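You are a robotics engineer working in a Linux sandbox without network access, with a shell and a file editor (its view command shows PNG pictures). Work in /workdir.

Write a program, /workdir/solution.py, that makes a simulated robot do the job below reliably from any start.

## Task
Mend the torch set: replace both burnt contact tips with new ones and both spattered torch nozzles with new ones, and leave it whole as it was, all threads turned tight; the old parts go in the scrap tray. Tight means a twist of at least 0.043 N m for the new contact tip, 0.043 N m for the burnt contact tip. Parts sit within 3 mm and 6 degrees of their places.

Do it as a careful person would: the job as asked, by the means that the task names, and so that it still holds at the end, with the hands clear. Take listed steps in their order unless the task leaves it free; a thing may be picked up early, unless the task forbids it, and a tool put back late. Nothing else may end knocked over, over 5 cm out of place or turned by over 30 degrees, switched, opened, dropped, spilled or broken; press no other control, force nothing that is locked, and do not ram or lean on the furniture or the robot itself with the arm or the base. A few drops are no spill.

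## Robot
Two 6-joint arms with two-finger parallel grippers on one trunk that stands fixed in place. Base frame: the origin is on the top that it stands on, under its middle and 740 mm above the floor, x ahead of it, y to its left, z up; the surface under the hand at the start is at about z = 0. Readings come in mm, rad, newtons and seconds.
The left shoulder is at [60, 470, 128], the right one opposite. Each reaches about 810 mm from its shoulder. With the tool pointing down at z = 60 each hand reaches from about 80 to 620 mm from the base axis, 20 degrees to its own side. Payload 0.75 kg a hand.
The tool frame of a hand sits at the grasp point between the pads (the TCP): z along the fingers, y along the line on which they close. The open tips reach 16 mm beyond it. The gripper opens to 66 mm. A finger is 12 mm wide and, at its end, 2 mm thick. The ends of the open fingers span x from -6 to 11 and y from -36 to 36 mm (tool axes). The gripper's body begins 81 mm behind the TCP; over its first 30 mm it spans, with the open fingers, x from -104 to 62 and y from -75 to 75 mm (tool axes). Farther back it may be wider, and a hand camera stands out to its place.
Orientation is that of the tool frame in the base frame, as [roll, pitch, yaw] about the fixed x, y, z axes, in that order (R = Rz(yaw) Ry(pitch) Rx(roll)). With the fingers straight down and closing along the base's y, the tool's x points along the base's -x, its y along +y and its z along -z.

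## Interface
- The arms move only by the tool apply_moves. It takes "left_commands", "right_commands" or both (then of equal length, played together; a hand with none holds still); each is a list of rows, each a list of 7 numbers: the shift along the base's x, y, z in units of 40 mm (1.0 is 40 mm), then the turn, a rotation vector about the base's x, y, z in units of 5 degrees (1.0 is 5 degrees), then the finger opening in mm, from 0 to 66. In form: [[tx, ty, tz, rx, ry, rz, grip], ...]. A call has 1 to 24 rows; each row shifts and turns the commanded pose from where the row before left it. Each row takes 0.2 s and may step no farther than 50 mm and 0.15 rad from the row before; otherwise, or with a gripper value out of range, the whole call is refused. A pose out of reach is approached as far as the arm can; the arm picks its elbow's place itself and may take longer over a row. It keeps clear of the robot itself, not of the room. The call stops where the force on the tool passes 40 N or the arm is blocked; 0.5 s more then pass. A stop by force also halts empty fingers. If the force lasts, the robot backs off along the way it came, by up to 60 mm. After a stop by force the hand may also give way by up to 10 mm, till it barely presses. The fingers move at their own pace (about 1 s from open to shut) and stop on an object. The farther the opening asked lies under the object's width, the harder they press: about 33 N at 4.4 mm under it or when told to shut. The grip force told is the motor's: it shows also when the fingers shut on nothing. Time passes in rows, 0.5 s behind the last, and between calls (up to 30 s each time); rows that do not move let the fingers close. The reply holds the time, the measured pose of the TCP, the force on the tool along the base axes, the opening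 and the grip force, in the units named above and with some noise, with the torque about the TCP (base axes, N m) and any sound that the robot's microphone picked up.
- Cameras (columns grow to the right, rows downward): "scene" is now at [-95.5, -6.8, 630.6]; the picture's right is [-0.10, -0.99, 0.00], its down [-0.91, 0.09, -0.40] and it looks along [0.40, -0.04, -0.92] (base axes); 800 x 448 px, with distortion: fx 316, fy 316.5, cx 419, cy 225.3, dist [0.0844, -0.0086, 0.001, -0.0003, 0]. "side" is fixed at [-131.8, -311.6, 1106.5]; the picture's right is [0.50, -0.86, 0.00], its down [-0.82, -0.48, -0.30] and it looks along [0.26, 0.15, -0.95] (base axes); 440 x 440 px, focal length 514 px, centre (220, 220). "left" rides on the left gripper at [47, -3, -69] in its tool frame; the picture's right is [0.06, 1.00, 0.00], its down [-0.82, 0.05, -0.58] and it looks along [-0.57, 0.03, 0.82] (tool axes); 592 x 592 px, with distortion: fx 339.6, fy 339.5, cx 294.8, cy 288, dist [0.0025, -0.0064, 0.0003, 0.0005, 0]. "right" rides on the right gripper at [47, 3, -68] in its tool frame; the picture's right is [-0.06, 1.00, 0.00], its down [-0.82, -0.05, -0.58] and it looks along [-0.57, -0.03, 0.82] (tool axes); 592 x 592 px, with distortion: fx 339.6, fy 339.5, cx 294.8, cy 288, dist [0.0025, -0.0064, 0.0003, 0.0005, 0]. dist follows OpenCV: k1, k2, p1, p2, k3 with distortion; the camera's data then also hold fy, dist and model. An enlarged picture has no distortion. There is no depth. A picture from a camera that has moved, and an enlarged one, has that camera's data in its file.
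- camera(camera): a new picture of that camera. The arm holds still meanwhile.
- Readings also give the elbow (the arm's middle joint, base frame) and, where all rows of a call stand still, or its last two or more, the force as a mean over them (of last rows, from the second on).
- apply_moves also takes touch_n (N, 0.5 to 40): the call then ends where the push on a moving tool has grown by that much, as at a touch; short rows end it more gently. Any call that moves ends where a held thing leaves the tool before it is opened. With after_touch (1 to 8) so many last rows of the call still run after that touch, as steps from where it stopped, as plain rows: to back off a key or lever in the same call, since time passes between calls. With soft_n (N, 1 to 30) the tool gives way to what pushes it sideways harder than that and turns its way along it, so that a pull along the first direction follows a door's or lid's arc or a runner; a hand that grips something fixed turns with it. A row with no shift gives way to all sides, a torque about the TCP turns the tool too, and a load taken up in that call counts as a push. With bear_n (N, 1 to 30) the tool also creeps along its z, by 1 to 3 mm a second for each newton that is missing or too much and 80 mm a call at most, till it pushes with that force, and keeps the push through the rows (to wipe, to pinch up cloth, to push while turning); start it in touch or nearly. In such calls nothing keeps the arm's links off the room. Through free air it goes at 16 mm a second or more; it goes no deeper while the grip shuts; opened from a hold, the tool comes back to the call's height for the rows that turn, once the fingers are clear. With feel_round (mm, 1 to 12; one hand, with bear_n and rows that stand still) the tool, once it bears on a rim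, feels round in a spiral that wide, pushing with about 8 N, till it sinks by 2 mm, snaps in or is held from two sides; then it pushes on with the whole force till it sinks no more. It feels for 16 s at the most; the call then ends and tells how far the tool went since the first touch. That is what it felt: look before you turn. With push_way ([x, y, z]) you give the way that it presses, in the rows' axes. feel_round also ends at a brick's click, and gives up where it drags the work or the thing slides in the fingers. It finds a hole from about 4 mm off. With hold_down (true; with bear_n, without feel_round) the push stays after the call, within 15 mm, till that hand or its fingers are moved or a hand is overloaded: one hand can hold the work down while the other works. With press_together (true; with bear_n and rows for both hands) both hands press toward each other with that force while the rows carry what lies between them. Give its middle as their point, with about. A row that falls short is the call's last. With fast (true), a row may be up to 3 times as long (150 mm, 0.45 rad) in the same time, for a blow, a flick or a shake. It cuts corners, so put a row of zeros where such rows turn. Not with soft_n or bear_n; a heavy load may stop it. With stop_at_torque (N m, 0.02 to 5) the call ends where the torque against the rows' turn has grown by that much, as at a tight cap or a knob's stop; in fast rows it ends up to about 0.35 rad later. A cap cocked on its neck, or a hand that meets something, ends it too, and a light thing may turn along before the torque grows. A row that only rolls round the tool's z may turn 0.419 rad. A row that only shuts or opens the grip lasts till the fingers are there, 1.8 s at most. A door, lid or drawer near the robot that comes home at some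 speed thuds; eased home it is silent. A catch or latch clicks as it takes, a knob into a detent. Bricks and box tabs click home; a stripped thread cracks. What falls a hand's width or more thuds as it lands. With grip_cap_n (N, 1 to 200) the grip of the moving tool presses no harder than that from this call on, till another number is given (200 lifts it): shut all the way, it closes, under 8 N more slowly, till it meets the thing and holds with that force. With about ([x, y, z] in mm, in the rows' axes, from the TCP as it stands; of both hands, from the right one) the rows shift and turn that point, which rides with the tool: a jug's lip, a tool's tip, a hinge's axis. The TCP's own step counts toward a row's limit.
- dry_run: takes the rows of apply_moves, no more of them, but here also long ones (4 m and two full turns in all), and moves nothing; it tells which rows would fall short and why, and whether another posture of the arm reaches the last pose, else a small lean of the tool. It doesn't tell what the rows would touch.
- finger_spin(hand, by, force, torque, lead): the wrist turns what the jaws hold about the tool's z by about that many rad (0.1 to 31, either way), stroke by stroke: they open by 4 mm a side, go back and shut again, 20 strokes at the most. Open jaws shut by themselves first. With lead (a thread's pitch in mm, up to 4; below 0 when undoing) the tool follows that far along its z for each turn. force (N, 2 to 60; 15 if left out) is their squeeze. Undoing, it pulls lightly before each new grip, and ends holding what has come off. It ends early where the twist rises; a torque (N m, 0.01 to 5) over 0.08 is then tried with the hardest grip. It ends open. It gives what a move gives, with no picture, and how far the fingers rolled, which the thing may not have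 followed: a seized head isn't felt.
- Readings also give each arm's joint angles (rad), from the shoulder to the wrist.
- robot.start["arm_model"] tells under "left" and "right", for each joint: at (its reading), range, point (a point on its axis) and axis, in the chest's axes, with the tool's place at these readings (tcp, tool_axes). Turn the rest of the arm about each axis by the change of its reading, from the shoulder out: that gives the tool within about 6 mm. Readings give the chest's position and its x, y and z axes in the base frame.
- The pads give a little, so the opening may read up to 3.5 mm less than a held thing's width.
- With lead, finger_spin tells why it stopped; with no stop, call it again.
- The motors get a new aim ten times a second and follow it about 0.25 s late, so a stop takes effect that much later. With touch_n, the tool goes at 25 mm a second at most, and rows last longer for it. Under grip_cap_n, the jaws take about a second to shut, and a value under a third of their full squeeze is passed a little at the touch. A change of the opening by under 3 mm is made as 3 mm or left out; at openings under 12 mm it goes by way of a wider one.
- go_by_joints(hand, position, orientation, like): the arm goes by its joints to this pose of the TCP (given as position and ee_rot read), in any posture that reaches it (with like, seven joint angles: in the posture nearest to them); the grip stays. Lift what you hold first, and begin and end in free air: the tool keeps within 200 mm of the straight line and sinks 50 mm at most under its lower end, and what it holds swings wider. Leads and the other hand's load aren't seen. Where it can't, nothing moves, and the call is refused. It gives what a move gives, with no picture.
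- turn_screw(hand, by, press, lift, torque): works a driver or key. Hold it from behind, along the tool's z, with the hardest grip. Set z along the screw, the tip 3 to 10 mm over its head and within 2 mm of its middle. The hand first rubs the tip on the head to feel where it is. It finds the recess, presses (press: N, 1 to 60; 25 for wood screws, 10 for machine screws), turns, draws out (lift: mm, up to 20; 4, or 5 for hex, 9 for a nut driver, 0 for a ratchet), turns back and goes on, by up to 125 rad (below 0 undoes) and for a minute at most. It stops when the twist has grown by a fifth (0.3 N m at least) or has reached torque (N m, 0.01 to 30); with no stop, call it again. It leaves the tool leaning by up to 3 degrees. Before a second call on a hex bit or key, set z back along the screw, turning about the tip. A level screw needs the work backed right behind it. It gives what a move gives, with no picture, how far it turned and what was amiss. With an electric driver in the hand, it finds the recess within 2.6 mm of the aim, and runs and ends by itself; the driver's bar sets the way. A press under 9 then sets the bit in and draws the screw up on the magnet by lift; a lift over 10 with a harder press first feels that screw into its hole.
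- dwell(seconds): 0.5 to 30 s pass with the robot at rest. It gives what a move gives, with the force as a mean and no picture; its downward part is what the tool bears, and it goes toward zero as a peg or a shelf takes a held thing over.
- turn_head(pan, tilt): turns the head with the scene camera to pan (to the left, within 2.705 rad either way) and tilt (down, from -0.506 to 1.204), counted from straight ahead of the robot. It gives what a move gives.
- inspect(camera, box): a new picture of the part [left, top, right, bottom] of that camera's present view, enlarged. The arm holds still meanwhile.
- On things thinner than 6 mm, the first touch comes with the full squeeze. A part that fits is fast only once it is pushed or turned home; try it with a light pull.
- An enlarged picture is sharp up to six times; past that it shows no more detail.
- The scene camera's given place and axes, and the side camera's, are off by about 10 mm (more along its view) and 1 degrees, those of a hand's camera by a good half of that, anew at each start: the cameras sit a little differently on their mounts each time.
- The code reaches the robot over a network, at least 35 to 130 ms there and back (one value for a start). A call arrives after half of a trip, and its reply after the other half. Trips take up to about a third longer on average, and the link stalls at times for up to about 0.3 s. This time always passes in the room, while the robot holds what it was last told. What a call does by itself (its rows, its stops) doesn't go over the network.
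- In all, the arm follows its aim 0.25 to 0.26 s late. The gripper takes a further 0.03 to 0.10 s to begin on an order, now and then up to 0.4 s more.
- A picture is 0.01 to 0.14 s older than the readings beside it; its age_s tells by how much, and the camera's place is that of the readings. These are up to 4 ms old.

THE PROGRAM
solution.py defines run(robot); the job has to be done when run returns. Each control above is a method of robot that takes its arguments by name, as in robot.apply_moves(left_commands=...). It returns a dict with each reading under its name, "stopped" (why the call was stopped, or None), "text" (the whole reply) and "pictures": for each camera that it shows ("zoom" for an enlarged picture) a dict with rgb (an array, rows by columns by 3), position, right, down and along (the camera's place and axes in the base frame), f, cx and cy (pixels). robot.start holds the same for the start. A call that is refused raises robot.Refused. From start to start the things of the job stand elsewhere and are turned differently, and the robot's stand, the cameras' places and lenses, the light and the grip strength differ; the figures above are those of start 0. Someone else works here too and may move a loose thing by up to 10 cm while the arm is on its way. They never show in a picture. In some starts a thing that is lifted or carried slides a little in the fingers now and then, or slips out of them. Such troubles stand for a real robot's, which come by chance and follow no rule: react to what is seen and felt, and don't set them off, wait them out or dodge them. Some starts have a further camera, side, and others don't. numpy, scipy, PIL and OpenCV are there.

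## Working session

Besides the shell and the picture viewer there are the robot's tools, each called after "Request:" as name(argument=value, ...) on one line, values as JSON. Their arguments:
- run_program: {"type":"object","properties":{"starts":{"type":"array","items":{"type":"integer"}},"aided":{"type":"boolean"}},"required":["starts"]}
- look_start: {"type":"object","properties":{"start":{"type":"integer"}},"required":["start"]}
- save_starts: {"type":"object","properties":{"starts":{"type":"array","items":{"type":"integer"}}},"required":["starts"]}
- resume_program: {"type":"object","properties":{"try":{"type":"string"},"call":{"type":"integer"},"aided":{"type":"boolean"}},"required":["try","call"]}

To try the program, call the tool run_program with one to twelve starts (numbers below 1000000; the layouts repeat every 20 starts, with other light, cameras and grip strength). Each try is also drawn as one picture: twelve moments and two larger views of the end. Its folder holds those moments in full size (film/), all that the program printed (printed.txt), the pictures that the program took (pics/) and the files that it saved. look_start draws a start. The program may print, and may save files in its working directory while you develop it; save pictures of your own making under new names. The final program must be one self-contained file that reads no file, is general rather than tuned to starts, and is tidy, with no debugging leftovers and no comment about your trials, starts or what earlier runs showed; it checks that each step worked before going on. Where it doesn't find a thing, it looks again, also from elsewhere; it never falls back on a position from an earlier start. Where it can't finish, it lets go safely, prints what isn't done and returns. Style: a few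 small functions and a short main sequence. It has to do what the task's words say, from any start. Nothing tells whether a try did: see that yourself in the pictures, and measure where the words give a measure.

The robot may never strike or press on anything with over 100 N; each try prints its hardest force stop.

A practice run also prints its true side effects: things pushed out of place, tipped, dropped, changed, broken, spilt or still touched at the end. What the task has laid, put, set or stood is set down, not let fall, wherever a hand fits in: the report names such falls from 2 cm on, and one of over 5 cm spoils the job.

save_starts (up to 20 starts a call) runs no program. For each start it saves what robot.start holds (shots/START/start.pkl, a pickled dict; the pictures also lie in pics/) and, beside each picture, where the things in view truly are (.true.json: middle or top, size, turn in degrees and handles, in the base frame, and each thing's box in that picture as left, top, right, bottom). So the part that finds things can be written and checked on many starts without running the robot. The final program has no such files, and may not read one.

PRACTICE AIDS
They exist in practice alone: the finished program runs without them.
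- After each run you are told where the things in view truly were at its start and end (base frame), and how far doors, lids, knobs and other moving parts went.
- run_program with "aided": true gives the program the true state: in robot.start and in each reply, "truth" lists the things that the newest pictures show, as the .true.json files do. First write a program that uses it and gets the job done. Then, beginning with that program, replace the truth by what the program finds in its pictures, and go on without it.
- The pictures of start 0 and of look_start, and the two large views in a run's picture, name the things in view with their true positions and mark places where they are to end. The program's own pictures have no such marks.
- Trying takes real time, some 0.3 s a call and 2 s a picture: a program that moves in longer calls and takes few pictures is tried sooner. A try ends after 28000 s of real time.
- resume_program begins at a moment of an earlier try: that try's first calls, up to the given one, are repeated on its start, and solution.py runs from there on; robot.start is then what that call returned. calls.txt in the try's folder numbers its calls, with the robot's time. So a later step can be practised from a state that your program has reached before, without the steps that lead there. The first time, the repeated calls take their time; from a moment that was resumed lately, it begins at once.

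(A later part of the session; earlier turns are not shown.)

```bash
cd /workdir; sed -n 1,420p solution.py
```

```text
"""Mends the torch set.

The old nozzles are pulled off and the old contact tips unscrewed, and all go into the scrap tray.
Each new part is picked from the table, turned upright, lined up over its neck in the pictures of
the free hand and the head, and then screwed or pushed home from above.

Poses are 4 x 4 matrices in mm. The torch fixture is the reference for the cameras and the arms.
"""
from collections import namedtuple
from itertools import islice, product

import cv2
import numpy as np
from numpy.linalg import inv, norm
from scipy.ndimage import gaussian_filter1d
from scipy.optimize import least_squares
from scipy.spatial.transform import Rotation


class Trouble(Exception):
    """A step did not work out."""


# ---------------------------------------------------------------- poses

def pose(p=(0, 0, 0), R=np.eye(3)):
    T = np.zeros(np.broadcast_shapes(np.shape(p)[:-1], np.shape(R)[:-2]) + (4, 4))
    T[..., :3, :3], T[..., :3, 3], T[..., 3, 3] = R, p, 1
    return T


def shift(x=0, y=0, z=0):
    return pose((x, y, z))


def twist(v):
    """The pose for a shift v[:3] and a rotation vector v[3:]."""
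    v = np.asarray(v, float)
    R = Rotation.from_rotvec(v[..., 3:].reshape(-1, 3)).as_matrix()
    return pose(v[..., :3], R.reshape(v.shape[:-1] + (3, 3)))


def untwist(T):
    return np.r_[T[:3, 3], Rotation.from_matrix(T[:3, :3]).as_rotvec()]


def turn(axis, radians):
    return twist(np.multiply.outer(radians, np.eye(6)[3 + 'xyz'.index(axis)]))


def turned(axis, degrees):
    return turn(axis, np.radians(degrees))


def moved(T, points):
    return points @ np.swapaxes(T[..., :3, :3], -1, -2) + T[..., None, :3, 3]


def line(start, end, count):
    """count poses on the straight way from start to end, start left out."""
    return start @ twist(np.outer(np.arange(1, count + 1) / count, untwist(inv(start) @ end)))


def apart(a, b):
    return norm(a[..., :3, 3] - b[..., :3, 3], axis=-1)


def angle(a, b):
    cosine = ((a[..., :3, :3] * b[..., :3, :3]).sum((-1, -2)) - 1) / 2
    return np.arccos(np.clip(cosine, -1, 1))


def along(T):
    """The pose with T's place and z axis whose x axis is level."""
    x, y, z = T[:3, 2]
    return pose(T[:3, 3]) @ turn('z', np.arctan2(x, -y)) @ turn('x', np.arccos(np.clip(z, -1, 1)))


def upright(T):
    return abs(T[2, 2]) > 0.8


def squared(T):
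    """A loose part's pose: quite upright (or upside down) if it nearly is, else with its x axis level."""
    return pose(T[:3, 3]) @ turned('x', 0 if T[2, 2] > 0 else 180) if upright(T) else along(T)


def aimed(azimuth, pitch):
    """A tool that points to azimuth, pitch degrees below level, with its camera on top."""
    return turned('z', azimuth) @ turned('y', 90 + pitch) @ turned('z', 180)


# ---------------------------------------------------------------- shapes
# A body, for finding a thing in pictures, is a list of (convex point cloud, tint).
# A solid, for keeping clear of it, is a rounded box: (pose, half sizes, radius).

TEAL, DARK, BURNT, BRASS, COPPER, YELLOW, WHITE, GREEN, OTHER = range(1, 10)


def lathe(*profile):
    a = np.linspace(0, 2 * np.pi, 48, endpoint=False)
    return np.vstack([np.c_[r * np.cos(a), r * np.sin(a), 0 * a + z] for r, z in profile])


def cuboid(low, high, step=16):
    axes = [np.linspace(a, b, int((b - a) / step) + 2) for a, b in zip(low, high)]
    grid = np.stack(np.meshgrid(*axes), -1).reshape(-1, 3)
    return grid[(np.isclose(grid, low) | np.isclose(grid, high)).any(1)]


def placed(T, body):
    return [(moved(T, cloud), tint) for cloud, tint in body]


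def block(T, low, high):
    return T @ pose(np.add(low, high) / 2), np.subtract(high, low) / 2, 0


def rod(start, end, radius):
    way = np.subtract(end, start)
    T = along(pose(np.add(start, end) / 2, np.outer(way / norm(way), (0, 0, 1))))
    return T, np.array([0, 0, norm(way) / 2]), radius


def rods(T, table):
    return [rod(*moved(T, np.array(ends)), radius) for *ends, radius in table]


def distance(solid, points):
    T, half, radius = solid
    d = abs((points - T[:3, 3]) @ T[:3, :3]) - half
    return norm(np.maximum(d, 0), axis=-1) + np.minimum(d.max(-1), 0) - radius


def clearance(solids, points, margins=0):
    """How far each set of points, less their margins, stays from the solids."""
    return np.min([(distance(solid, points) - margins).min(-1) for solid in solids], 0)


def finger(opening, *sections):
    """Points on both fingers from sections (z, lowest x, highest x, inner y, outer y)."""
    return [np.array([(x, side * (opening / 2 + y), z) for z, *ends in sections
                      for x in np.linspace(*ends[:2], 3) for y in ends[2:]]) for side in (-1, 1)]


FINGER_END = (16.3, -1.4, 8.6, -0.1, 1.6)
FINGER_MIDDLE = (-30, -18.2, 17.7, 4.65, 22.2)
FINGER_ROOT = (-55, -27, 30, 5, 30)
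FINGER_SECTIONS = [*np.linspace(FINGER_END, FINGER_MIDDLE, 12), *np.linspace(FINGER_MIDDLE, FINGER_ROOT, 4)]
HAND_BLOCKS = [((-27, -75, -110), (30, 75, -81)), ((30, -12, -102), (64, 12, -70)),
               ((-112, -23, -148), (-27, 23, -100)), ((-35, -35, -215), (35, 35, -110))]
HAND_POINTS = np.vstack([cuboid(*corners) for corners in HAND_BLOCKS])

# A part's pose is at its middle with z toward the nose. On a neck, its middle is at the height `entry` as it
# starts to go on, at `seat` where the fit gets close, at `loose` when it rests there, and at `home` when it is fast.
# To pick it up, the fingertips pass its axis by `depth`, at one of the `offsets` along it and leaning about it
# by one of the `rolls`; standing, it is taken at `waist`. `new` and `old` are its bodies.
Kind = namedtuple('Kind', 'name length radius entry seat loose home depth offsets rolls waist new old')
Part = namedtuple('Part', 'kind body pose')
STUB = lathe((2.9, -16), (3.85, -13.8), (3.85, -8))
BARREL = lathe((5, -8), (5, 10), (3, 16))
SKIRT = lathe((12, -30), (12.5, -29.5), (12.5, -8))
MUZZLE = lathe((12.5, -8), (12.5, 13.7), (10.05, 30))
TIP = Kind('contact tip', 32, 5, 157, 157, 153, 149, 4.4, (3,), (0, -10, 10), 3,
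           [(STUB, COPPER), (BARREL, COPPER)], [(STUB, COPPER), (BARREL, BURNT)])
NOZZLE = Kind('nozzle', 60, 12.5, 195, 153, 147, 135, 9.5, (0, -18, 9), (0, -20, 20), -6,
              [(np.vstack([SKIRT, MUZZLE]), COPPER)], [(SKIRT, COPPER), (MUZZLE, BURNT)])

TABLE = ((-2000, -2000, -100), (2000, 2000, 0))
WALL = ((10, -2000, 0), (100, 2000, 2000))
PLATE = ((-39, -128.8, 0), (48.7, 128.8, 11))
CLAMP = ((2.5, -19.4, 11), (47.3, 19.4, 39.5))
NECK = [(lathe((11.5, 94.3), (11.5, 105)), DARK), (lathe((8.85, 105), (8.85, 121.8), (7.9, 122.8)), BRASS),
        (lathe((6.7, 122.8), (6.7, 140.5), (6.2, 141)), BRASS)]
NECK_RODS = [((25, 0, 40), (0, 0, 85), 13), ((0, 0, 85), (0, 0, 112), 11.5), ((0, 0, 112), (0, 0, 136), 7)]
TRAY = ((-95, -95, 0), (95, 95, 30))
TRAY_FLOOR = ((-95, -95, 0), (95, 95, 4))
HOLDER = ((-60, -50, 0), (60, 50, 14))
HOLDER_PEGS = [((x, -20, 0), (x, -20, 25), 9) for x in (-30, 30)]
ROBOT_SOLIDS = [rod((0, 0, -20), (0, 0, 28), 50), rod((-5, 0, 60), (-170, 0, 640), 30),
                *(rod((60, y, 0), (60, y, 110), 68) for y in (-470, 470)),
                *(rod((60, y, -90), (60, y, -80), 130) for y in (-470, 470))]


def part_solid(part):
    return part.pose, np.array([0, 0, part.kind.length / 2 - part.kind.radius / 2]), part.kind.radius


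def part_points(part, spare=0):
    radius, end = part.kind.radius + spare, part.kind.length / 2 + spare
    return moved(part.pose, lathe(*((radius, z) for z in np.linspace(-end, end, 5)))[::6])


# ---------------------------------------------------------------- seeing

def stated_pose(picture):
    axes = np.c_[picture['right'], picture['down'], picture['along']]
    return pose(picture['position'], Rotation.from_matrix(axes).as_matrix())


def tint_maps(rgb):
    """For each tint, how much each pixel belongs to it (0 to 1). The green mat sets the white balance."""
    r, g, b = np.moveaxis(cv2.GaussianBlur(rgb, (0, 0), 0.8), 2, 0)
    light = r + g + b + 30
    red, blue = (r - g) / light, (b - g) / light
    mat = (red < -0.012) & (blue < 0.008) & (red + blue < -0.035) & (light > 200)
    if mat.mean() > 0.1:
        red, blue = red - np.median(red[mat]) - 0.045, blue - np.median(blue[mat]) - 0.04
    scores = {TEAL: np.minimum(blue - red - 0.032, light / 2000 - 0.04) / 0.025,
              DARK: np.log(215 / light) / 0.4,
              BURNT: np.minimum(np.log(240 / light) / 0.4, (red + 0.012) / 0.015),
              BRASS: (red - blue - 0.065) / 0.035,
              COPPER: np.minimum(red - 0.05, red + blue + 0.04) / 0.02,
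              YELLOW: np.minimum(-blue - 0.1, -red - blue - 0.045) / 0.02,
              WHITE: np.minimum(red + 0.025, light / 5000 - 0.075) / 0.012,
              GREEN: np.minimum(-0.015 - np.maximum(red, blue), light / 5000 - 0.03) / 0.01}
    return {tint: 0.5 + 0.5 * np.tanh(score) for tint, score in scores.items()}


def sample(image, uv):
    uv = np.clip(uv, -1e4, 1e4).astype(np.float32)
    return cv2.remap(image, uv[..., 0], uv[..., 1], cv2.INTER_LINEAR)


class View:
    """An undistorted picture from the camera pose T. cover holds convex clouds that hide what is behind them."""

    def __init__(self, picture, T, cover=()):
        self.T, self.cover = T, list(cover)
        self.f = np.array([picture['f'], picture.get('fy', picture['f'])])
        self.centre = np.array([picture['cx'], picture['cy']])
        self.rgb = np.asarray(picture['rgb'], np.float32)
        if 'dist' in picture:
            lens = np.vstack([np.c_[np.diag(self.f), self.centre], (0, 0, 1)])
            self.rgb = cv2.undistort(self.rgb, lens, np.array(picture['dist'], float))
        self.tints = tint_maps(self.rgb)

    def project(self, points):
        q = (points - self.T[:3, 3]) @ self.T[:3, :3]
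        return q[..., :2] / np.maximum(q[..., 2:], 1) * self.f + self.centre

    def depth(self, points):
        return (points - self.T[:3, 3]) @ self.T[:3, 2]

    def on_table(self, uv):
        way = np.c_[(uv - self.centre) / self.f, np.ones(len(uv))] @ self.T[:3, :3].T
        return self.T[:3, 3] - way * self.T[2, 3] / np.minimum(way[:, 2:], -0.05)

    def before(self, body):
        """The cover, cut off at the plane that holds the body's long axis and faces the camera."""
        if not body:
            return self.cover
        points = np.vstack([cloud for cloud, _ in body])
        centre, axis = points.mean(0), np.linalg.eigh(np.cov(points.T))[1][:, -1]
        facing = np.cross(axis, np.cross(self.T[:3, 3] - centre, axis))
        return [cloud[(cloud - centre) @ facing > 0] for cloud in self.cover]

    def paint(self, body):
        """A picture of the body's tints and the cover, and the corners of each piece's outline."""
        label, rims = np.zeros(self.rgb.shape[:2], np.uint8), []
        for cloud, tint in body + [(cloud, OTHER) for cloud in self.before(body)]:
            cloud = cloud[self.depth(cloud) > 8]
            if len(cloud) > 2:
                rim = cloud[cv2.convexHull(self.project(cloud).astype(np.float32), returnPoints=False)[:, 0]]
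                cv2.fillConvexPoly(label, np.int32(self.project(rim) * 16), tint, shift=4)
                rims.append((rim, tint))
        return label, rims


def outline(view, body, T, spacing=4):
    """Points (in the body's frame) on the visible outline of a body at T, their picture normals and tints."""
    label, rims = view.paint(placed(T, body))
    found = [np.zeros((0, 6))]
    for rim, tint in rims:
        if tint != OTHER:
            ahead = np.roll(rim, -1, 0)
            edge = view.project(ahead) - view.project(rim)
            length = norm(edge, axis=1)
            end = np.cumsum(length)
            walked = np.arange(spacing / 2, end[-1], spacing)
            k = np.searchsorted(end, walked)
            back = ((end[k] - walked) / length[k])[:, None]
            normals = edge[k, ::-1] * (1, -1) / length[k, None]
            found.append(np.c_[rim[k] * back + ahead[k] * (1 - back), normals, 0 * k + tint])
    found = np.vstack(found)
    uv = view.project(found[:, :3])
    shown = ((uv > 6) & (uv < np.array(label.shape[::-1]) - 7)).all(1)
    found, uv = found[shown], uv[shown]
    inner, outer = (label[tuple(np.int32(uv + d * found[:, 3:5] + 0.5).T[::-1])] for d in (-2.5, 2.5))
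    found = found[(inner == found[:, 5]) & (outer != inner) & (outer != OTHER)]
    return moved(inv(T), found[:, :3]), found[:, 3:5], found[:, 5].astype(int)


def tint_at(maps, uv, tints):
    values = np.zeros(uv.shape[:2], np.float32)
    for tint in np.unique(tints):
        values[tints == tint] = sample(maps[tint], uv[tints == tint])
    return values


def search(view, body, T, sigma):
    """A coarse twist of T that lays the body's outline on the picture, by sampling ever more narrowly."""
    rng, mean, spread = np.random.default_rng(0), np.zeros(6), 1.5 * np.diag(sigma) ** 2
    for _ in range(7):
        points, normals, tints = outline(view, body, T @ twist(mean), 7)
        if len(points) < 8:
            break
        trials = rng.multivariate_normal(mean, spread, 500)
        uv = np.swapaxes(view.project(moved(T @ twist(trials), points)), 0, 1)
        blur = float(np.clip(0.35 * np.median(uv.std(1)), 1.5, 12))
        soft = {tint: cv2.GaussianBlur(view.tints[tint], (0, 0), blur) for tint in np.unique(tints)}
        step = normals[:, None] * blur
        score = (tint_at(soft, uv - step, tints) - tint_at(soft, uv + step, tints)).mean(0)
        best = trials[np.argsort(0.002 * ((trials / sigma) ** 2).sum(1) - score)[:20]]
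        mean, spread = best.mean(0), 0.85 * np.cov(best.T) + 0.15 * spread
    return mean


def edges(view, uv, normals, tints, reach):
    """How many pixels along each normal the tint ends, and how clearly (0 to 1)."""
    t = np.arange(-reach - 4, reach + 4.1, 0.5)
    lines = uv[:, None] + t[:, None] * normals[:, None]
    drop = -9 * gaussian_filter1d(tint_at(view.tints, lines, tints), 3, axis=1, order=1)
    k = (drop * np.exp(-0.5 * (t / reach) ** 2))[:, 8:-8].argmax(1) + 8
    contrast = norm(gaussian_filter1d(sample(view.rgb, lines), 2, axis=1, order=1), axis=2)
    weight = contrast ** 3 * np.exp(-0.5 * ((t - t[k, None]) / 2) ** 2) + 1e-9
    return weight @ t / weight.sum(1), np.clip(2 * drop[np.arange(len(k)), k] - 0.3, 0, 1)


def fit(views, body, T, sigma, coarse=True):
    """The pose near T (sigma: mm and degrees, in T's axes) at which the body's outline fits the views,
    and the share of the outline that was found there."""
    sigma = np.r_[sigma[:3], np.radians(sigma[3:])] + 1e-4
    v = search(views[0], body, T, sigma) if coarse else np.zeros(6)
    for reach in (14, 10, 7, 5, 3, 3):
        rows = [np.zeros((0, 8))]
        for view in views:
            points, normals, tints = outline(view, body, T @ twist(v))
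            if len(points):
                uv = view.project(moved(T @ twist(v + np.vstack([np.zeros(6), np.diag(sigma) / 100])), points))
                slopes = 100 * ((uv[1:] - uv[0]) * normals).sum(2).T
                rows.append(np.column_stack([slopes, *edges(view, uv[0], normals, tints, reach)]))
        rows = np.vstack(rows)
        if len(rows) < 20:
            return T, 0
        slopes, miss, strength, step = rows[:, :6], rows[:, 6], rows[:, 7], np.zeros(6)
        for scale in reach * np.array([1, 0.6, 0.4, 0.3, 0.3]):
            weighted = slopes.T * strength / (scale + (miss - slopes @ step) ** 2 / scale) ** 2
            step = np.linalg.solve(weighted @ slopes + np.eye(6), weighted @ miss - v / sigma)
        v = v + step * sigma
    return T @ twist(v), np.mean((strength > 0.3) & (abs(miss - slopes @ step) < 1.5))


def clearest(fits):
    return max(fits, key=lambda found: found[1])


def ripple(view, T):
    """The logarithm of how much more a tip at T is rippled where its thread should be than at its nose."""
    x, y, _ = (inv(T) @ view.T)[:3, 3]
    strips = np.stack(np.meshgrid(3.5, (-2, 0, 2), np.r_[-14:-6.5:50j, 6.5:14:50j]), -1).reshape(6, 50, 3)
    light = np.log(sample(view.rgb, view.project(moved(T @ turn('z', np.arctan2(y, x)), strips))).sum(-1) + 30)
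    thread, nose = abs(gaussian_filter1d(light, 1.5, order=2)).reshape(3, 2, 50).mean((0, 2)) + 1e-6
    return np.log(thread / nose)


def fit_loose(view, part):
    """The pose of a lying or standing part near the given one, either way round, and its share."""
    sigma = (5, 5, 2, 2, 2, 0) if upright(part.pose) else (5, 2.5, 6, 5, 8, 0)
    fits = [fit([view], part.body, part.pose @ turned('y', degrees), sigma) for degrees in (0, 180)]
    scores = [share + (0.05 * ripple(view, T) if part.kind is TIP else 0) for T, share in fits]
    T, share = fits[int(scores[1] > scores[0] + 0.02)]
    return squared(T), share


def coverage(view, body, T):
    """How much of the visible area of a body at T shows the body's tints."""
    label = view.paint(placed(T, body))[0]
    return sum(view.tints[tint][label == tint].sum() for tint in {tint for _, tint in body}) / max(
        np.count_nonzero((label > 0) & (label != OTHER)), 1)


def regions(view, tint):
    """The connected regions of a tint as arrays of pixels (column, row), the largest first."""
    _, label, stats, _ = cv2.connectedComponentsWithStats(np.uint8(view.tints[tint] > 0.5))
    areas = stats[:, cv2.CC_STAT_AREA]
    return [np.argwhere(label == k)[:, ::-1].astype(np.int32) for k in np.argsort(-areas) if k and areas[k] > 300]


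def find_top(view):
    """The lowest and the highest x and y of the green table top."""
    for pixels in regions(view, GREEN):
        ends = np.percentile(view.on_table(pixels)[:, :2], (0.1, 99.9), axis=0)
        return ends.clip([(-200, -750), (560, 540)], [(-60, -540), (750, 750)])
    raise Trouble('the table is not in sight')


def patches(view, top, tint, size, height, least):
    """Level poses (x lengthwise) of rectangles of one tint at a height over the table top, the clearest first."""
    cell = max(1.5, size[1] / 20)
    grid = np.stack(np.meshgrid(*(np.arange(low - 90, high + 90, cell) for low, high in top.T), [height]), -1)[:, :, 0]
    plan = sample(view.tints[tint] * (view.paint([])[0] == 0), view.project(grid))
    _, label, stats, _ = cv2.connectedComponentsWithStats(np.uint8(plan > 0.5))
    plan[(label > 0) & (stats[label, cv2.CC_STAT_AREA] * cell ** 2 > max(4 * np.prod(size), 8000))] = 0
    plan[((grid[..., :2] < top[0]) | (grid[..., :2] > top[1])).any(-1)] = 0
    half, border = np.array(size) / 2, max(4, size[1] / 6)
    span = np.arange(-(count := int((norm(half) + border) / cell)), count + 1) * cell
    offsets = np.stack(np.meshgrid(span, span), -1)
    headings, scores = range(0, 180, 10), []
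    for heading in headings:
        beyond = (abs(offsets @ turned('z', heading)[:2, :2]) - half).max(-1)
        inside, around = beyond < 0, (beyond >= 0) & (beyond < border)
        scores.append(cv2.filter2D(plan, -1, np.float32(inside / inside.sum() - 0.8 * around / around.sum())))
    best, which = np.max(scores, 0), np.argmax(scores, 0)
    while best.max() > least:
        peak = np.unravel_index(best.argmax(), best.shape)
        T = pose(grid[peak]) @ turned('z', headings[which[peak]])
        yield T
        best[(abs((grid - grid[peak]) @ T[:3, :2]) < 1.7 * half).all(-1)] = 0
```

Request:
run_program(starts=[300,301,302,303,304,305,306,307,308,309,310,311])

```text
start 300: the program ran to its end; ended at 1062 s after 646 calls; force stops 0; side effects: none; picture: runs/030_start300/film.png
truly, at the start (base frame, mm): new contact tip middle [266.0, -418.0, 5.0], turned -3.0 degrees; new torch nozzle middle [65.0, -224.0, 13.0], turned 151.0 degrees; new contact tip middle [232.0, -341.0, 5.0], turned 101.0 degrees; new torch nozzle middle [220.0, -262.0, 13.0], turned -6.0 degrees; burnt contact tip middle [147.0, 15.0, 149.0], turned -90.0 degrees; burnt contact tip middle [147.0, -135.0, 149.0], turned -90.0 degrees; spattered torch nozzle middle [147.0, 15.0, 135.0], turned -90.0 degrees; spattered torch nozzle middle [147.0, -135.0, 135.0], turned -90.0 degrees; scrap tray top [24.0, 219.0, 4.0], turned -84.0 degrees; tripod work light middle [99.0, 856.0, -40.0], turned 90.0 degrees
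truly, at the end (base frame, mm): new contact tip middle [147.0, 15.0, 149.0], turned -6.0 degrees; new torch nozzle middle [147.0, 15.0, 135.0], turned -48.0 degrees; new contact tip middle [147.0, -135.0, 149.0], turned -36.0 degrees; new torch nozzle middle [147.0, -135.0, 135.0], turned -143.0 degrees; burnt contact tip middle [-22.0, 260.0, 20.0], turned -7.0 degrees; burnt contact tip middle [79.0, 179.0, 20.0], turned -19.0 degrees; spattered torch nozzle middle [-13.0, 169.0, 34.0], turned -118.0 degrees; spattered torch nozzle middle [29.0, 215.0, 34.0], turned -151.0 degrees; scrap tray top [23.0, 219.0, 4.0], turned -84.0 degrees; tripod work light middle [99.0, 856.0, -40.0], turned 90.0 degrees

start 301: the program ran to its end; ended at 990 s after 660 calls; force stops 0; side effects: none; picture: runs/030_start301/film.png
truly, at the start (base frame, mm): new contact tip middle [133.0, -221.0, 5.0], turned 129.0 degrees; new torch nozzle middle [103.0, -16.0, 13.0], turned -114.0 degrees; new contact tip middle [21.0, -317.0, 5.0], turned -45.0 degrees; new torch nozzle middle [274.0, -13.0, 12.0], turned -23.0 degrees; burnt contact tip middle [197.0, 15.0, 149.0], turned -90.0 degrees; burnt contact tip middle [197.0, -135.0, 149.0], turned -90.0 degrees; spattered torch nozzle middle [197.0, 15.0, 135.0], turned -90.0 degrees; spattered torch nozzle middle [197.0, -135.0, 135.0], turned -90.0 degrees; scrap tray top [177.0, 222.0, 4.0], turned -88.0 degrees; tripod work light middle [149.0, 856.0, -40.0], turned 90.0 degrees; scrap tray middle [177.0, 222.0, 15.0], turned -88.0 degrees
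truly, at the end (base frame, mm): new contact tip middle [197.0, -135.0, 149.0], turned -39.0 degrees; new torch nozzle middle [197.0, -135.0, 135.0], turned -77.0 degrees; new contact tip middle [197.0, 15.0, 149.0], turned -86.0 degrees; new torch nozzle middle [197.0, 15.0, 135.0], turned -164.0 degrees; burnt contact tip middle [186.0, 176.0, 20.0], turned 40.0 degrees; burnt contact tip middle [139.0, 218.0, 20.0], turned 9.0 degrees; spattered torch nozzle middle [138.0, 172.0, 34.0], turned -121.0 degrees; spattered torch nozzle middle [230.0, 221.0, 34.0], turned -27.0 degrees; scrap tray top [177.0, 220.0, 4.0], turned -88.0 degrees; tripod work light middle [149.0, 856.0, -40.0], turned 90.0 degrees; scrap tray middle [177.0, 220.0, 15.0], turned -88.0 degrees

start 302: the program ran to its end; ended at 983 s after 640 calls; force stops 0; side effects: none; picture: runs/030_start302/film.png
truly, at the start (base frame, mm): new contact tip middle [53.0, -249.0, 5.0], turned 101.0 degrees; new torch nozzle middle [115.0, -84.0, 13.0], turned -107.0 degrees; new contact tip middle [40.0, -73.0, 5.0], turned -140.0 degrees; new torch nozzle middle [24.0, -185.0, 13.0], turned -173.0 degrees; burnt contact tip middle [197.0, 15.0, 149.0], turned -90.0 degrees; burnt contact tip middle [197.0, -135.0, 149.0], turned -90.0 degrees; spattered torch nozzle middle [197.0, 15.0, 135.0], turned -90.0 degrees; spattered torch nozzle middle [197.0, -135.0, 135.0], turned -90.0 degrees; scrap tray top [104.0, 196.0, 4.0], turned -67.0 degrees; tripod work light middle [149.0, 856.0, -40.0], turned 90.0 degrees
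truly, at the end (base frame, mm): new contact tip middle [197.0, -135.0, 149.0], turned -78.0 degrees; new torch nozzle middle [197.0, -135.0, 135.0], turned -82.0 degrees; new contact tip middle [197.0, 15.0, 149.0], turned 151.0 degrees; new torch nozzle middle [197.0, 15.0, 135.0], turned 115.0 degrees; burnt contact tip middle [67.0, 179.0, 20.0], turned 129.0 degrees; burnt contact tip middle [171.0, 173.0, 20.0], turned -19.0 degrees; spattered torch nozzle middle [87.0, 138.0, 34.0], turned -121.0 degrees; spattered torch nozzle middle [112.0, 196.0, 34.0], turned -146.0 degrees; scrap tray top [104.0, 196.0, 4.0], turned -67.0 degrees; tripod work light middle [149.0, 856.0, -40.0], turned 90.0 degrees

start 303: the program ran to its end; ended at 994 s after 595 calls; force stops 0; side effects: none; picture: runs/030_start303/film.png
truly, at the start (base frame, mm): new contact tip middle [293.0, -127.0, 5.0], turned 169.0 degrees; new torch nozzle middle [83.0, 12.0, 13.0], turned -6.0 degrees; new contact tip middle [94.0, -122.0, 5.0], turned 21.0 degrees; new torch nozzle middle [237.0, -277.0, 13.0], turned 10.0 degrees; burnt contact tip middle [197.0, 65.0, 149.0], turned -90.0 degrees; burnt contact tip middle [197.0, -85.0, 149.0], turned -90.0 degrees; spattered torch nozzle middle [197.0, 65.0, 135.0], turned -90.0 degrees; spattered torch nozzle middle [197.0, -85.0, 135.0], turned -90.0 degrees; scrap tray top [117.0, 259.0, 4.0], turned -79.0 degrees; torch neck leaflet middle [438.0, 83.0, 133.0], turned -90.0 degrees; scrap tray middle [117.0, 259.0, 15.0], turned -79.0 degrees
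truly, at the end (base frame, mm): new contact tip middle [197.0, 65.0, 149.0], turned -108.0 degrees; new torch nozzle middle [197.0, 65.0, 135.0], turned -174.0 degrees; new contact tip middle [197.0, -85.0, 149.0], turned -90.0 degrees; new torch nozzle middle [197.0, -85.0, 135.0], turned -147.0 degrees; burnt contact tip middle [131.0, 216.0, 20.0], turned 9.0 degrees; burnt contact tip middle [77.0, 249.0, 20.0], turned 101.0 degrees; spattered torch nozzle middle [85.0, 206.0, 34.0], turned -121.0 degrees; spattered torch nozzle middle [166.0, 269.0, 34.0], turned -150.0 degrees; scrap tray top [117.0, 259.0, 4.0], turned -79.0 degrees; scrap tray middle [117.0, 259.0, 15.0], turned -79.0 degrees; tripod work light middle [149.0, 906.0, -40.0], turned 90.0 degrees

start 304: the program ran to its end; ended at 1015 s after 615 calls; force stops 0; side effects: none; picture: runs/030_start304/film.png
truly, at the start (base frame, mm): new contact tip middle [231.0, -53.0, 5.0], turned 154.0 degrees; new torch nozzle middle [150.0, -246.0, 12.0], turned -85.0 degrees; new contact tip middle [35.0, -163.0, 5.0], turned 57.0 degrees; new torch nozzle middle [126.0, -220.0, 12.0], turned -57.0 degrees; burnt contact tip middle [147.0, 15.0, 149.0], turned -90.0 degrees; burnt contact tip middle [147.0, -135.0, 149.0], turned -90.0 degrees; spattered torch nozzle middle [147.0, 15.0, 135.0], turned -90.0 degrees; spattered torch nozzle middle [147.0, -135.0, 135.0], turned -90.0 degrees; scrap tray top [100.0, 203.0, 4.0], turned -63.0 degrees; torch neck leaflet middle [378.0, -167.0, 133.0], turned -95.0 degrees; tripod work light middle [99.0, 856.0, -40.0], turned 90.0 degrees
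truly, at the end (base frame, mm): new contact tip middle [147.0, -135.0, 149.0], turned -177.0 degrees; new torch nozzle middle [147.0, -135.0, 135.0], turned 138.0 degrees; new contact tip middle [147.0, 15.0, 149.0], turned -153.0 degrees; new torch nozzle middle [147.0, 15.0, 135.0], turned -14.0 degrees; burnt contact tip middle [39.0, 222.0, 20.0], turned 11.0 degrees; burnt contact tip middle [78.0, 140.0, 20.0], turned 108.0 degrees; spattered torch nozzle middle [161.0, 185.0, 34.0], turned -89.0 degrees; spattered torch nozzle middle [97.0, 201.0, 34.0], turned -149.0 degrees; scrap tray top [100.0, 203.0, 4.0], turned -63.0 degrees; torch neck leaflet middle [378.0, -167.0, 133.0], turned -95.0 degrees; tripod work light middle [99.0, 856.0, -40.0], turned 90.0 degrees

start 305: the program ran to its end; ended at 1001 s after 617 calls; force stops 0; side effects: none; picture: runs/030_start305/film.png
truly, at the start (base frame, mm): new contact tip middle [21.0, -193.0, 5.0], turned 165.0 degrees; new torch nozzle middle [188.0, -84.0, 22.0], turned -75.0 degrees; new contact tip middle [257.0, -277.0, 5.0], turned 17.0 degrees; new torch nozzle middle [59.0, -113.0, 13.0], turned 109.0 degrees; burnt contact tip middle [147.0, 15.0, 149.0], turned -90.0 degrees; burnt contact tip middle [147.0, -135.0, 149.0], turned -90.0 degrees; spattered torch nozzle middle [147.0, 15.0, 135.0], turned -90.0 degrees; spattered torch nozzle middle [147.0, -135.0, 135.0], turned -90.0 degrees; scrap tray top [146.0, 272.0, 4.0], turned -72.0 degrees; scrap tray middle [146.0, 272.0, 15.0], turned -72.0 degrees; tripod work light middle [99.0, 856.0, -40.0], turned 90.0 degrees
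truly, at the end (base frame, mm): new contact tip middle [147.0, 15.0, 149.0], turned -35.0 degrees; new torch nozzle middle [147.0, 15.0, 135.0], turned -58.0 degrees; new contact tip middle [147.0, -135.0, 149.0], turned -43.0 degrees; new torch nozzle middle [147.0, -135.0, 135.0], turned -60.0 degrees; burnt contact tip middle [167.0, 232.0, 20.0], turned 57.0 degrees; burnt contact tip middle [151.0, 274.0, 20.0], turned 97.0 degrees; spattered torch nozzle middle [123.0, 217.0, 34.0], turned 32.0 degrees; spattered torch nozzle middle [195.0, 287.0, 34.0], turned 121.0 degrees; scrap tray top [146.0, 272.0, 4.0], turned -72.0 degrees; scrap tray middle [146.0, 272.0, 15.0], turned -72.0 degrees; tripod work light middle [99.0, 856.0, -40.0], turned 90.0 degrees

start 306: the program ran to its end; ended at 978 s after 606 calls; force stops 0; side effects: none; picture: runs/030_start306/film.png
truly, at the start (base frame, mm): new contact tip middle [173.0, -243.0, 5.0], turned 24.0 degrees; new torch nozzle middle [222.0, -142.0, 13.0], turned 9.0 degrees; new contact tip middle [3.0, -153.0, 5.0], turned 142.0 degrees; new torch nozzle middle [241.0, -54.0, 13.0], turned 178.0 degrees; burnt contact tip middle [147.0, 15.0, 149.0], turned -90.0 degrees; burnt contact tip middle [147.0, -135.0, 149.0], turned -90.0 degrees; spattered torch nozzle middle [147.0, 15.0, 135.0], turned -90.0 degrees; spattered torch nozzle middle [147.0, -135.0, 135.0], turned -90.0 degrees; scrap tray top [120.0, 234.0, 4.0], turned -80.0 degrees; torch neck leaflet middle [415.0, -98.0, 133.0], turned -81.0 degrees; tripod work light middle [99.0, 856.0, -40.0], turned 90.0 degrees; scrap tray middle [120.0, 234.0, 15.0], turned -80.0 degrees
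truly, at the end (base frame, mm): new contact tip middle [147.0, 15.0, 149.0], turned -38.0 degrees; new torch nozzle middle [147.0, 15.0, 135.0], turned -55.0 degrees; new contact tip middle [147.0, -135.0, 149.0], turned -59.0 degrees; new torch nozzle middle [147.0, -135.0, 135.0], turned -45.0 degrees; burnt contact tip middle [82.0, 225.0, 20.0], turned 12.0 degrees; burnt contact tip middle [89.0, 181.0, 20.0], turned 64.0 degrees; spattered torch nozzle middle [133.0, 190.0, 34.0], turned -89.0 degrees; spattered torch nozzle middle [169.0, 242.0, 34.0], turned -120.0 degrees; scrap tray top [120.0, 234.0, 4.0], turned -80.0 degrees; tripod work light middle [99.0, 856.0, -40.0], turned 90.0 degrees; scrap tray middle [120.0, 234.0, 15.0], turned -80.0 degrees

start 307: the program ran to its end; ended at 997 s after 608 calls; force stops 0; side effects: none; picture: runs/030_start307/film.png
truly, at the start (base frame, mm): new contact tip middle [107.0, -135.0, 5.0], turned -86.0 degrees; new torch nozzle middle [40.0, -166.0, 13.0], turned 66.0 degrees; new contact tip middle [31.0, -299.0, 5.0], turned -2.0 degrees; new torch nozzle middle [32.0, -237.0, 13.0], turned -161.0 degrees; burnt contact tip middle [197.0, 65.0, 149.0], turned -90.0 degrees; burnt contact tip middle [197.0, -85.0, 149.0], turned -90.0 degrees; spattered torch nozzle middle [197.0, 65.0, 135.0], turned -90.0 degrees; spattered torch nozzle middle [197.0, -85.0, 135.0], turned -90.0 degrees; scrap tray top [141.0, 252.0, 4.0], turned -80.0 degrees; scrap tray middle [141.0, 252.0, 15.0], turned -80.0 degrees
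truly, at the end (base frame, mm): new contact tip middle [197.0, -85.0, 149.0], turned -71.0 degrees; new torch nozzle middle [197.0, -85.0, 135.0], turned -178.0 degrees; new contact tip middle [197.0, 65.0, 149.0], turned -51.0 degrees; new torch nozzle middle [197.0, 65.0, 135.0], turned 127.0 degrees; burnt contact tip middle [196.0, 219.0, 20.0], turned 12.0 degrees; burnt contact tip middle [98.0, 241.0, 20.0], turned 94.0 degrees; spattered torch nozzle middle [107.0, 197.0, 34.0], turned -120.0 degrees; spattered torch nozzle middle [187.0, 260.0, 34.0], turned -149.0 degrees; scrap tray top [141.0, 252.0, 4.0], turned -80.0 degrees; scrap tray middle [141.0, 252.0, 15.0], turned -80.0 degrees; tripod work light middle [149.0, 906.0, -40.0], turned 90.0 degrees

start 308: the program ran to its end; ended at 1045 s after 684 calls; force stops 2, the hardest at 47 N; side effects: none; picture: runs/030_start308/film.png
truly, at the start (base frame, mm): new contact tip middle [259.0, -353.0, 5.0], turned 22.0 degrees; new torch nozzle middle [75.0, -234.0, 13.0], turned 89.0 degrees; new contact tip middle [98.0, -179.0, 5.0], turned -86.0 degrees; new torch nozzle middle [253.0, -392.0, 13.0], turned 164.0 degrees; burnt contact tip middle [197.0, 15.0, 149.0], turned -90.0 degrees; burnt contact tip middle [197.0, -135.0, 149.0], turned -90.0 degrees; spattered torch nozzle middle [197.0, 15.0, 135.0], turned -90.0 degrees; spattered torch nozzle middle [197.0, -135.0, 135.0], turned -90.0 degrees; scrap tray top [176.0, 237.0, 4.0], turned -60.0 degrees; tripod work light middle [149.0, 856.0, -40.0], turned 90.0 degrees; scrap tray middle [176.0, 237.0, 15.0], turned -60.0 degrees; torch neck leaflet middle [469.0, -80.0, 133.0], turned -81.0 degrees
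truly, at the end (base frame, mm): new contact tip middle [197.0, 15.0, 149.0], turned -97.0 degrees; new torch nozzle middle [197.0, -135.0, 135.0], turned -83.0 degrees; new contact tip middle [197.0, -135.0, 149.0], turned -21.0 degrees; new torch nozzle middle [197.0, 15.0, 135.0], turned 154.0 degrees; burnt contact tip middle [160.0, 278.0, 20.0], turned 160.0 degrees; burnt contact tip middle [146.0, 219.0, 20.0], turned 5.0 degrees; spattered torch nozzle middle [167.0, 177.0, 34.0], turned -1.0 degrees; spattered torch nozzle middle [225.0, 261.0, 34.0], turned -116.0 degrees; scrap tray top [176.0, 237.0, 4.0], turned -60.0 degrees; tripod work light middle [149.0, 856.0, -40.0], turned 90.0 degrees; scrap tray middle [176.0, 237.0, 15.0], turned -60.0 degrees
renew: the right arm stopped in row 7 (right hand): the force on the tool passed its limit at 46 N (the readings are from after the stop)
renew: the right arm stopped in row 5 (right hand): the force on the tool passed its limit at 47 N (the readings are from after the stop)

start 309: the program ran to its end; ended at 957 s after 602 calls; force stops 0; side effects: none; picture: runs/030_start309/film.png
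truly, at the start (base frame, mm): new contact tip middle [252.0, -215.0, 5.0], turned 119.0 degrees; new torch nozzle middle [93.0, -136.0, 13.0], turned -179.0 degrees; new contact tip middle [117.0, -78.0, 5.0], turned -180.0 degrees; new torch nozzle middle [52.0, -255.0, 13.0], turned -124.0 degrees; burnt contact tip middle [197.0, 65.0, 149.0], turned -90.0 degrees; burnt contact tip middle [197.0, -85.0, 149.0], turned -90.0 degrees; spattered torch nozzle middle [197.0, 65.0, 135.0], turned -90.0 degrees; spattered torch nozzle middle [197.0, -85.0, 135.0], turned -90.0 degrees; scrap tray top [162.0, 258.0, 4.0], turned -81.0 degrees; torch neck leaflet middle [441.0, -105.0, 133.0], turned -103.0 degrees; scrap tray middle [162.0, 258.0, 15.0], turned -81.0 degrees
truly, at the end (base frame, mm): new contact tip middle [197.0, -85.0, 149.0], turned -156.0 degrees; new torch nozzle middle [197.0, 65.0, 135.0], turned 175.0 degrees; new contact tip middle [197.0, 65.0, 149.0], turned 179.0 degrees; new torch nozzle middle [197.0, -85.0, 135.0], turned -144.0 degrees; burnt contact tip middle [125.0, 252.0, 20.0], turned 130.0 degrees; burnt contact tip middle [131.0, 207.0, 20.0], turned 94.0 degrees; spattered torch nozzle middle [219.0, 220.0, 34.0], turned -91.0 degrees; spattered torch nozzle middle [169.0, 258.0, 34.0], turned -150.0 degrees; scrap tray top [162.0, 258.0, 4.0], turned -81.0 degrees; scrap tray middle [162.0, 258.0, 15.0], turned -81.0 degrees; tripod work light middle [149.0, 906.0, -40.0], turned 90.0 degrees

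start 310: the program ran to its end; ended at 955 s after 614 calls; force stops 0; side effects: none; picture: runs/030_start310/film.png
truly, at the start (base frame, mm): new contact tip middle [277.0, -208.0, 5.0], turned 136.0 degrees; new torch nozzle middle [48.0, -102.0, 13.0], turned 86.0 degrees; new contact tip middle [315.0, -75.0, 5.0], turned -60.0 degrees; new torch nozzle middle [211.0, 26.0, 23.0], turned 88.0 degrees; burnt contact tip middle [197.0, 115.0, 149.0], turned -90.0 degrees; burnt contact tip middle [197.0, -35.0, 149.0], turned -90.0 degrees; spattered torch nozzle middle [197.0, 115.0, 135.0], turned -90.0 degrees; spattered torch nozzle middle [197.0, -35.0, 135.0], turned -90.0 degrees; scrap tray top [118.0, 263.0, 4.0], turned -61.0 degrees; torch neck leaflet middle [442.0, -22.0, 133.0], turned -90.0 degrees; scrap tray middle [118.0, 263.0, 15.0], turned -61.0 degrees
truly, at the end (base frame, mm): new contact tip middle [197.0, -35.0, 149.0], turned -132.0 degrees; new torch nozzle middle [197.0, -35.0, 135.0], turned -72.0 degrees; new contact tip middle [197.0, 115.0, 149.0], turned -42.0 degrees; new torch nozzle middle [197.0, 115.0, 135.0], turned -37.0 degrees; burnt contact tip middle [87.0, 245.0, 20.0], turned 119.0 degrees; burnt contact tip middle [110.0, 204.0, 20.0], turned 100.0 degrees; spattered torch nozzle middle [149.0, 228.0, 34.0], turned 1.0 degrees; spattered torch nozzle middle [167.0, 290.0, 34.0], turned 1.0 degrees; scrap tray top [118.0, 263.0, 4.0], turned -61.0 degrees; scrap tray middle [118.0, 263.0, 15.0], turned -61.0 degrees

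start 311: the program ran to its end; ended at 1016 s after 642 calls; force stops 0; side effects: none; picture: runs/030_start311/film.png
truly, at the start (base frame, mm): new contact tip middle [242.0, -313.0, 5.0], turned -175.0 degrees; new torch nozzle middle [24.0, -323.0, 13.0], turned 141.0 degrees; new contact tip middle [69.0, -115.0, 5.0], turned -13.0 degrees; new torch nozzle middle [122.0, -124.0, 13.0], turned -110.0 degrees; burnt contact tip middle [197.0, 65.0, 149.0], turned -90.0 degrees; burnt contact tip middle [197.0, -85.0, 149.0], turned -90.0 degrees; spattered torch nozzle middle [197.0, 65.0, 135.0], turned -90.0 degrees; spattered torch nozzle middle [197.0, -85.0, 135.0], turned -90.0 degrees; scrap tray top [234.0, 306.0, 4.0], turned -109.0 degrees; torch neck leaflet middle [433.0, -60.0, 133.0], turned -105.0 degrees; scrap tray middle [234.0, 306.0, 15.0], turned -109.0 degrees
truly, at the end (base frame, mm): new contact tip middle [197.0, -85.0, 149.0], turned -67.0 degrees; new torch nozzle middle [197.0, 65.0, 135.0], turned -72.0 degrees; new contact tip middle [197.0, 65.0, 149.0], turned -68.0 degrees; new torch nozzle middle [197.0, -85.0, 135.0], turned -148.0 degrees; burnt contact tip middle [241.0, 309.0, 20.0], turned 43.0 degrees; burnt contact tip middle [223.0, 266.0, 20.0], turned 126.0 degrees; spattered torch nozzle middle [257.0, 351.0, 34.0], turned 60.0 degrees; spattered torch nozzle middle [286.0, 294.0, 34.0], turned -122.0 degrees; scrap tray top [234.0, 306.0, 4.0], turned -109.0 degrees; scrap tray middle [234.0, 306.0, 15.0], turned -109.0 degrees; tripod work light middle [149.0, 906.0, -40.0], turned 90.0 degrees
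```

```bash
cd /workdir; for d in runs/030_start*; do echo "== $d"; cat $d/printed.txt; done; ls runs/030_start308; grep -n -i "stop" runs/030_start308/calls.txt | head; head -5 runs/030_start308/calls.txt
```

```text
== runs/030_start300
== runs/030_start301
== runs/030_start302
== runs/030_start303
== runs/030_start304
== runs/030_start305
== runs/030_start306
== runs/030_start307
== runs/030_start308
renew: the right arm stopped in row 7 (right hand): the force on the tool passed its limit at 46 N (the readings are from after the stop)
renew: the right arm stopped in row 5 (right hand): the force on the tool passed its limit at 47 N (the readings are from after the stop)
== runs/030_start309
== runs/030_start310
== runs/030_start311
calls.txt
film
film.png
pics
printed.txt
solution.py
1 1.2 s apply_moves
2 2.0 s go_by_joints
3 3.4 s apply_moves
4 4.5 s turn_head
5 4.5 s camera
```

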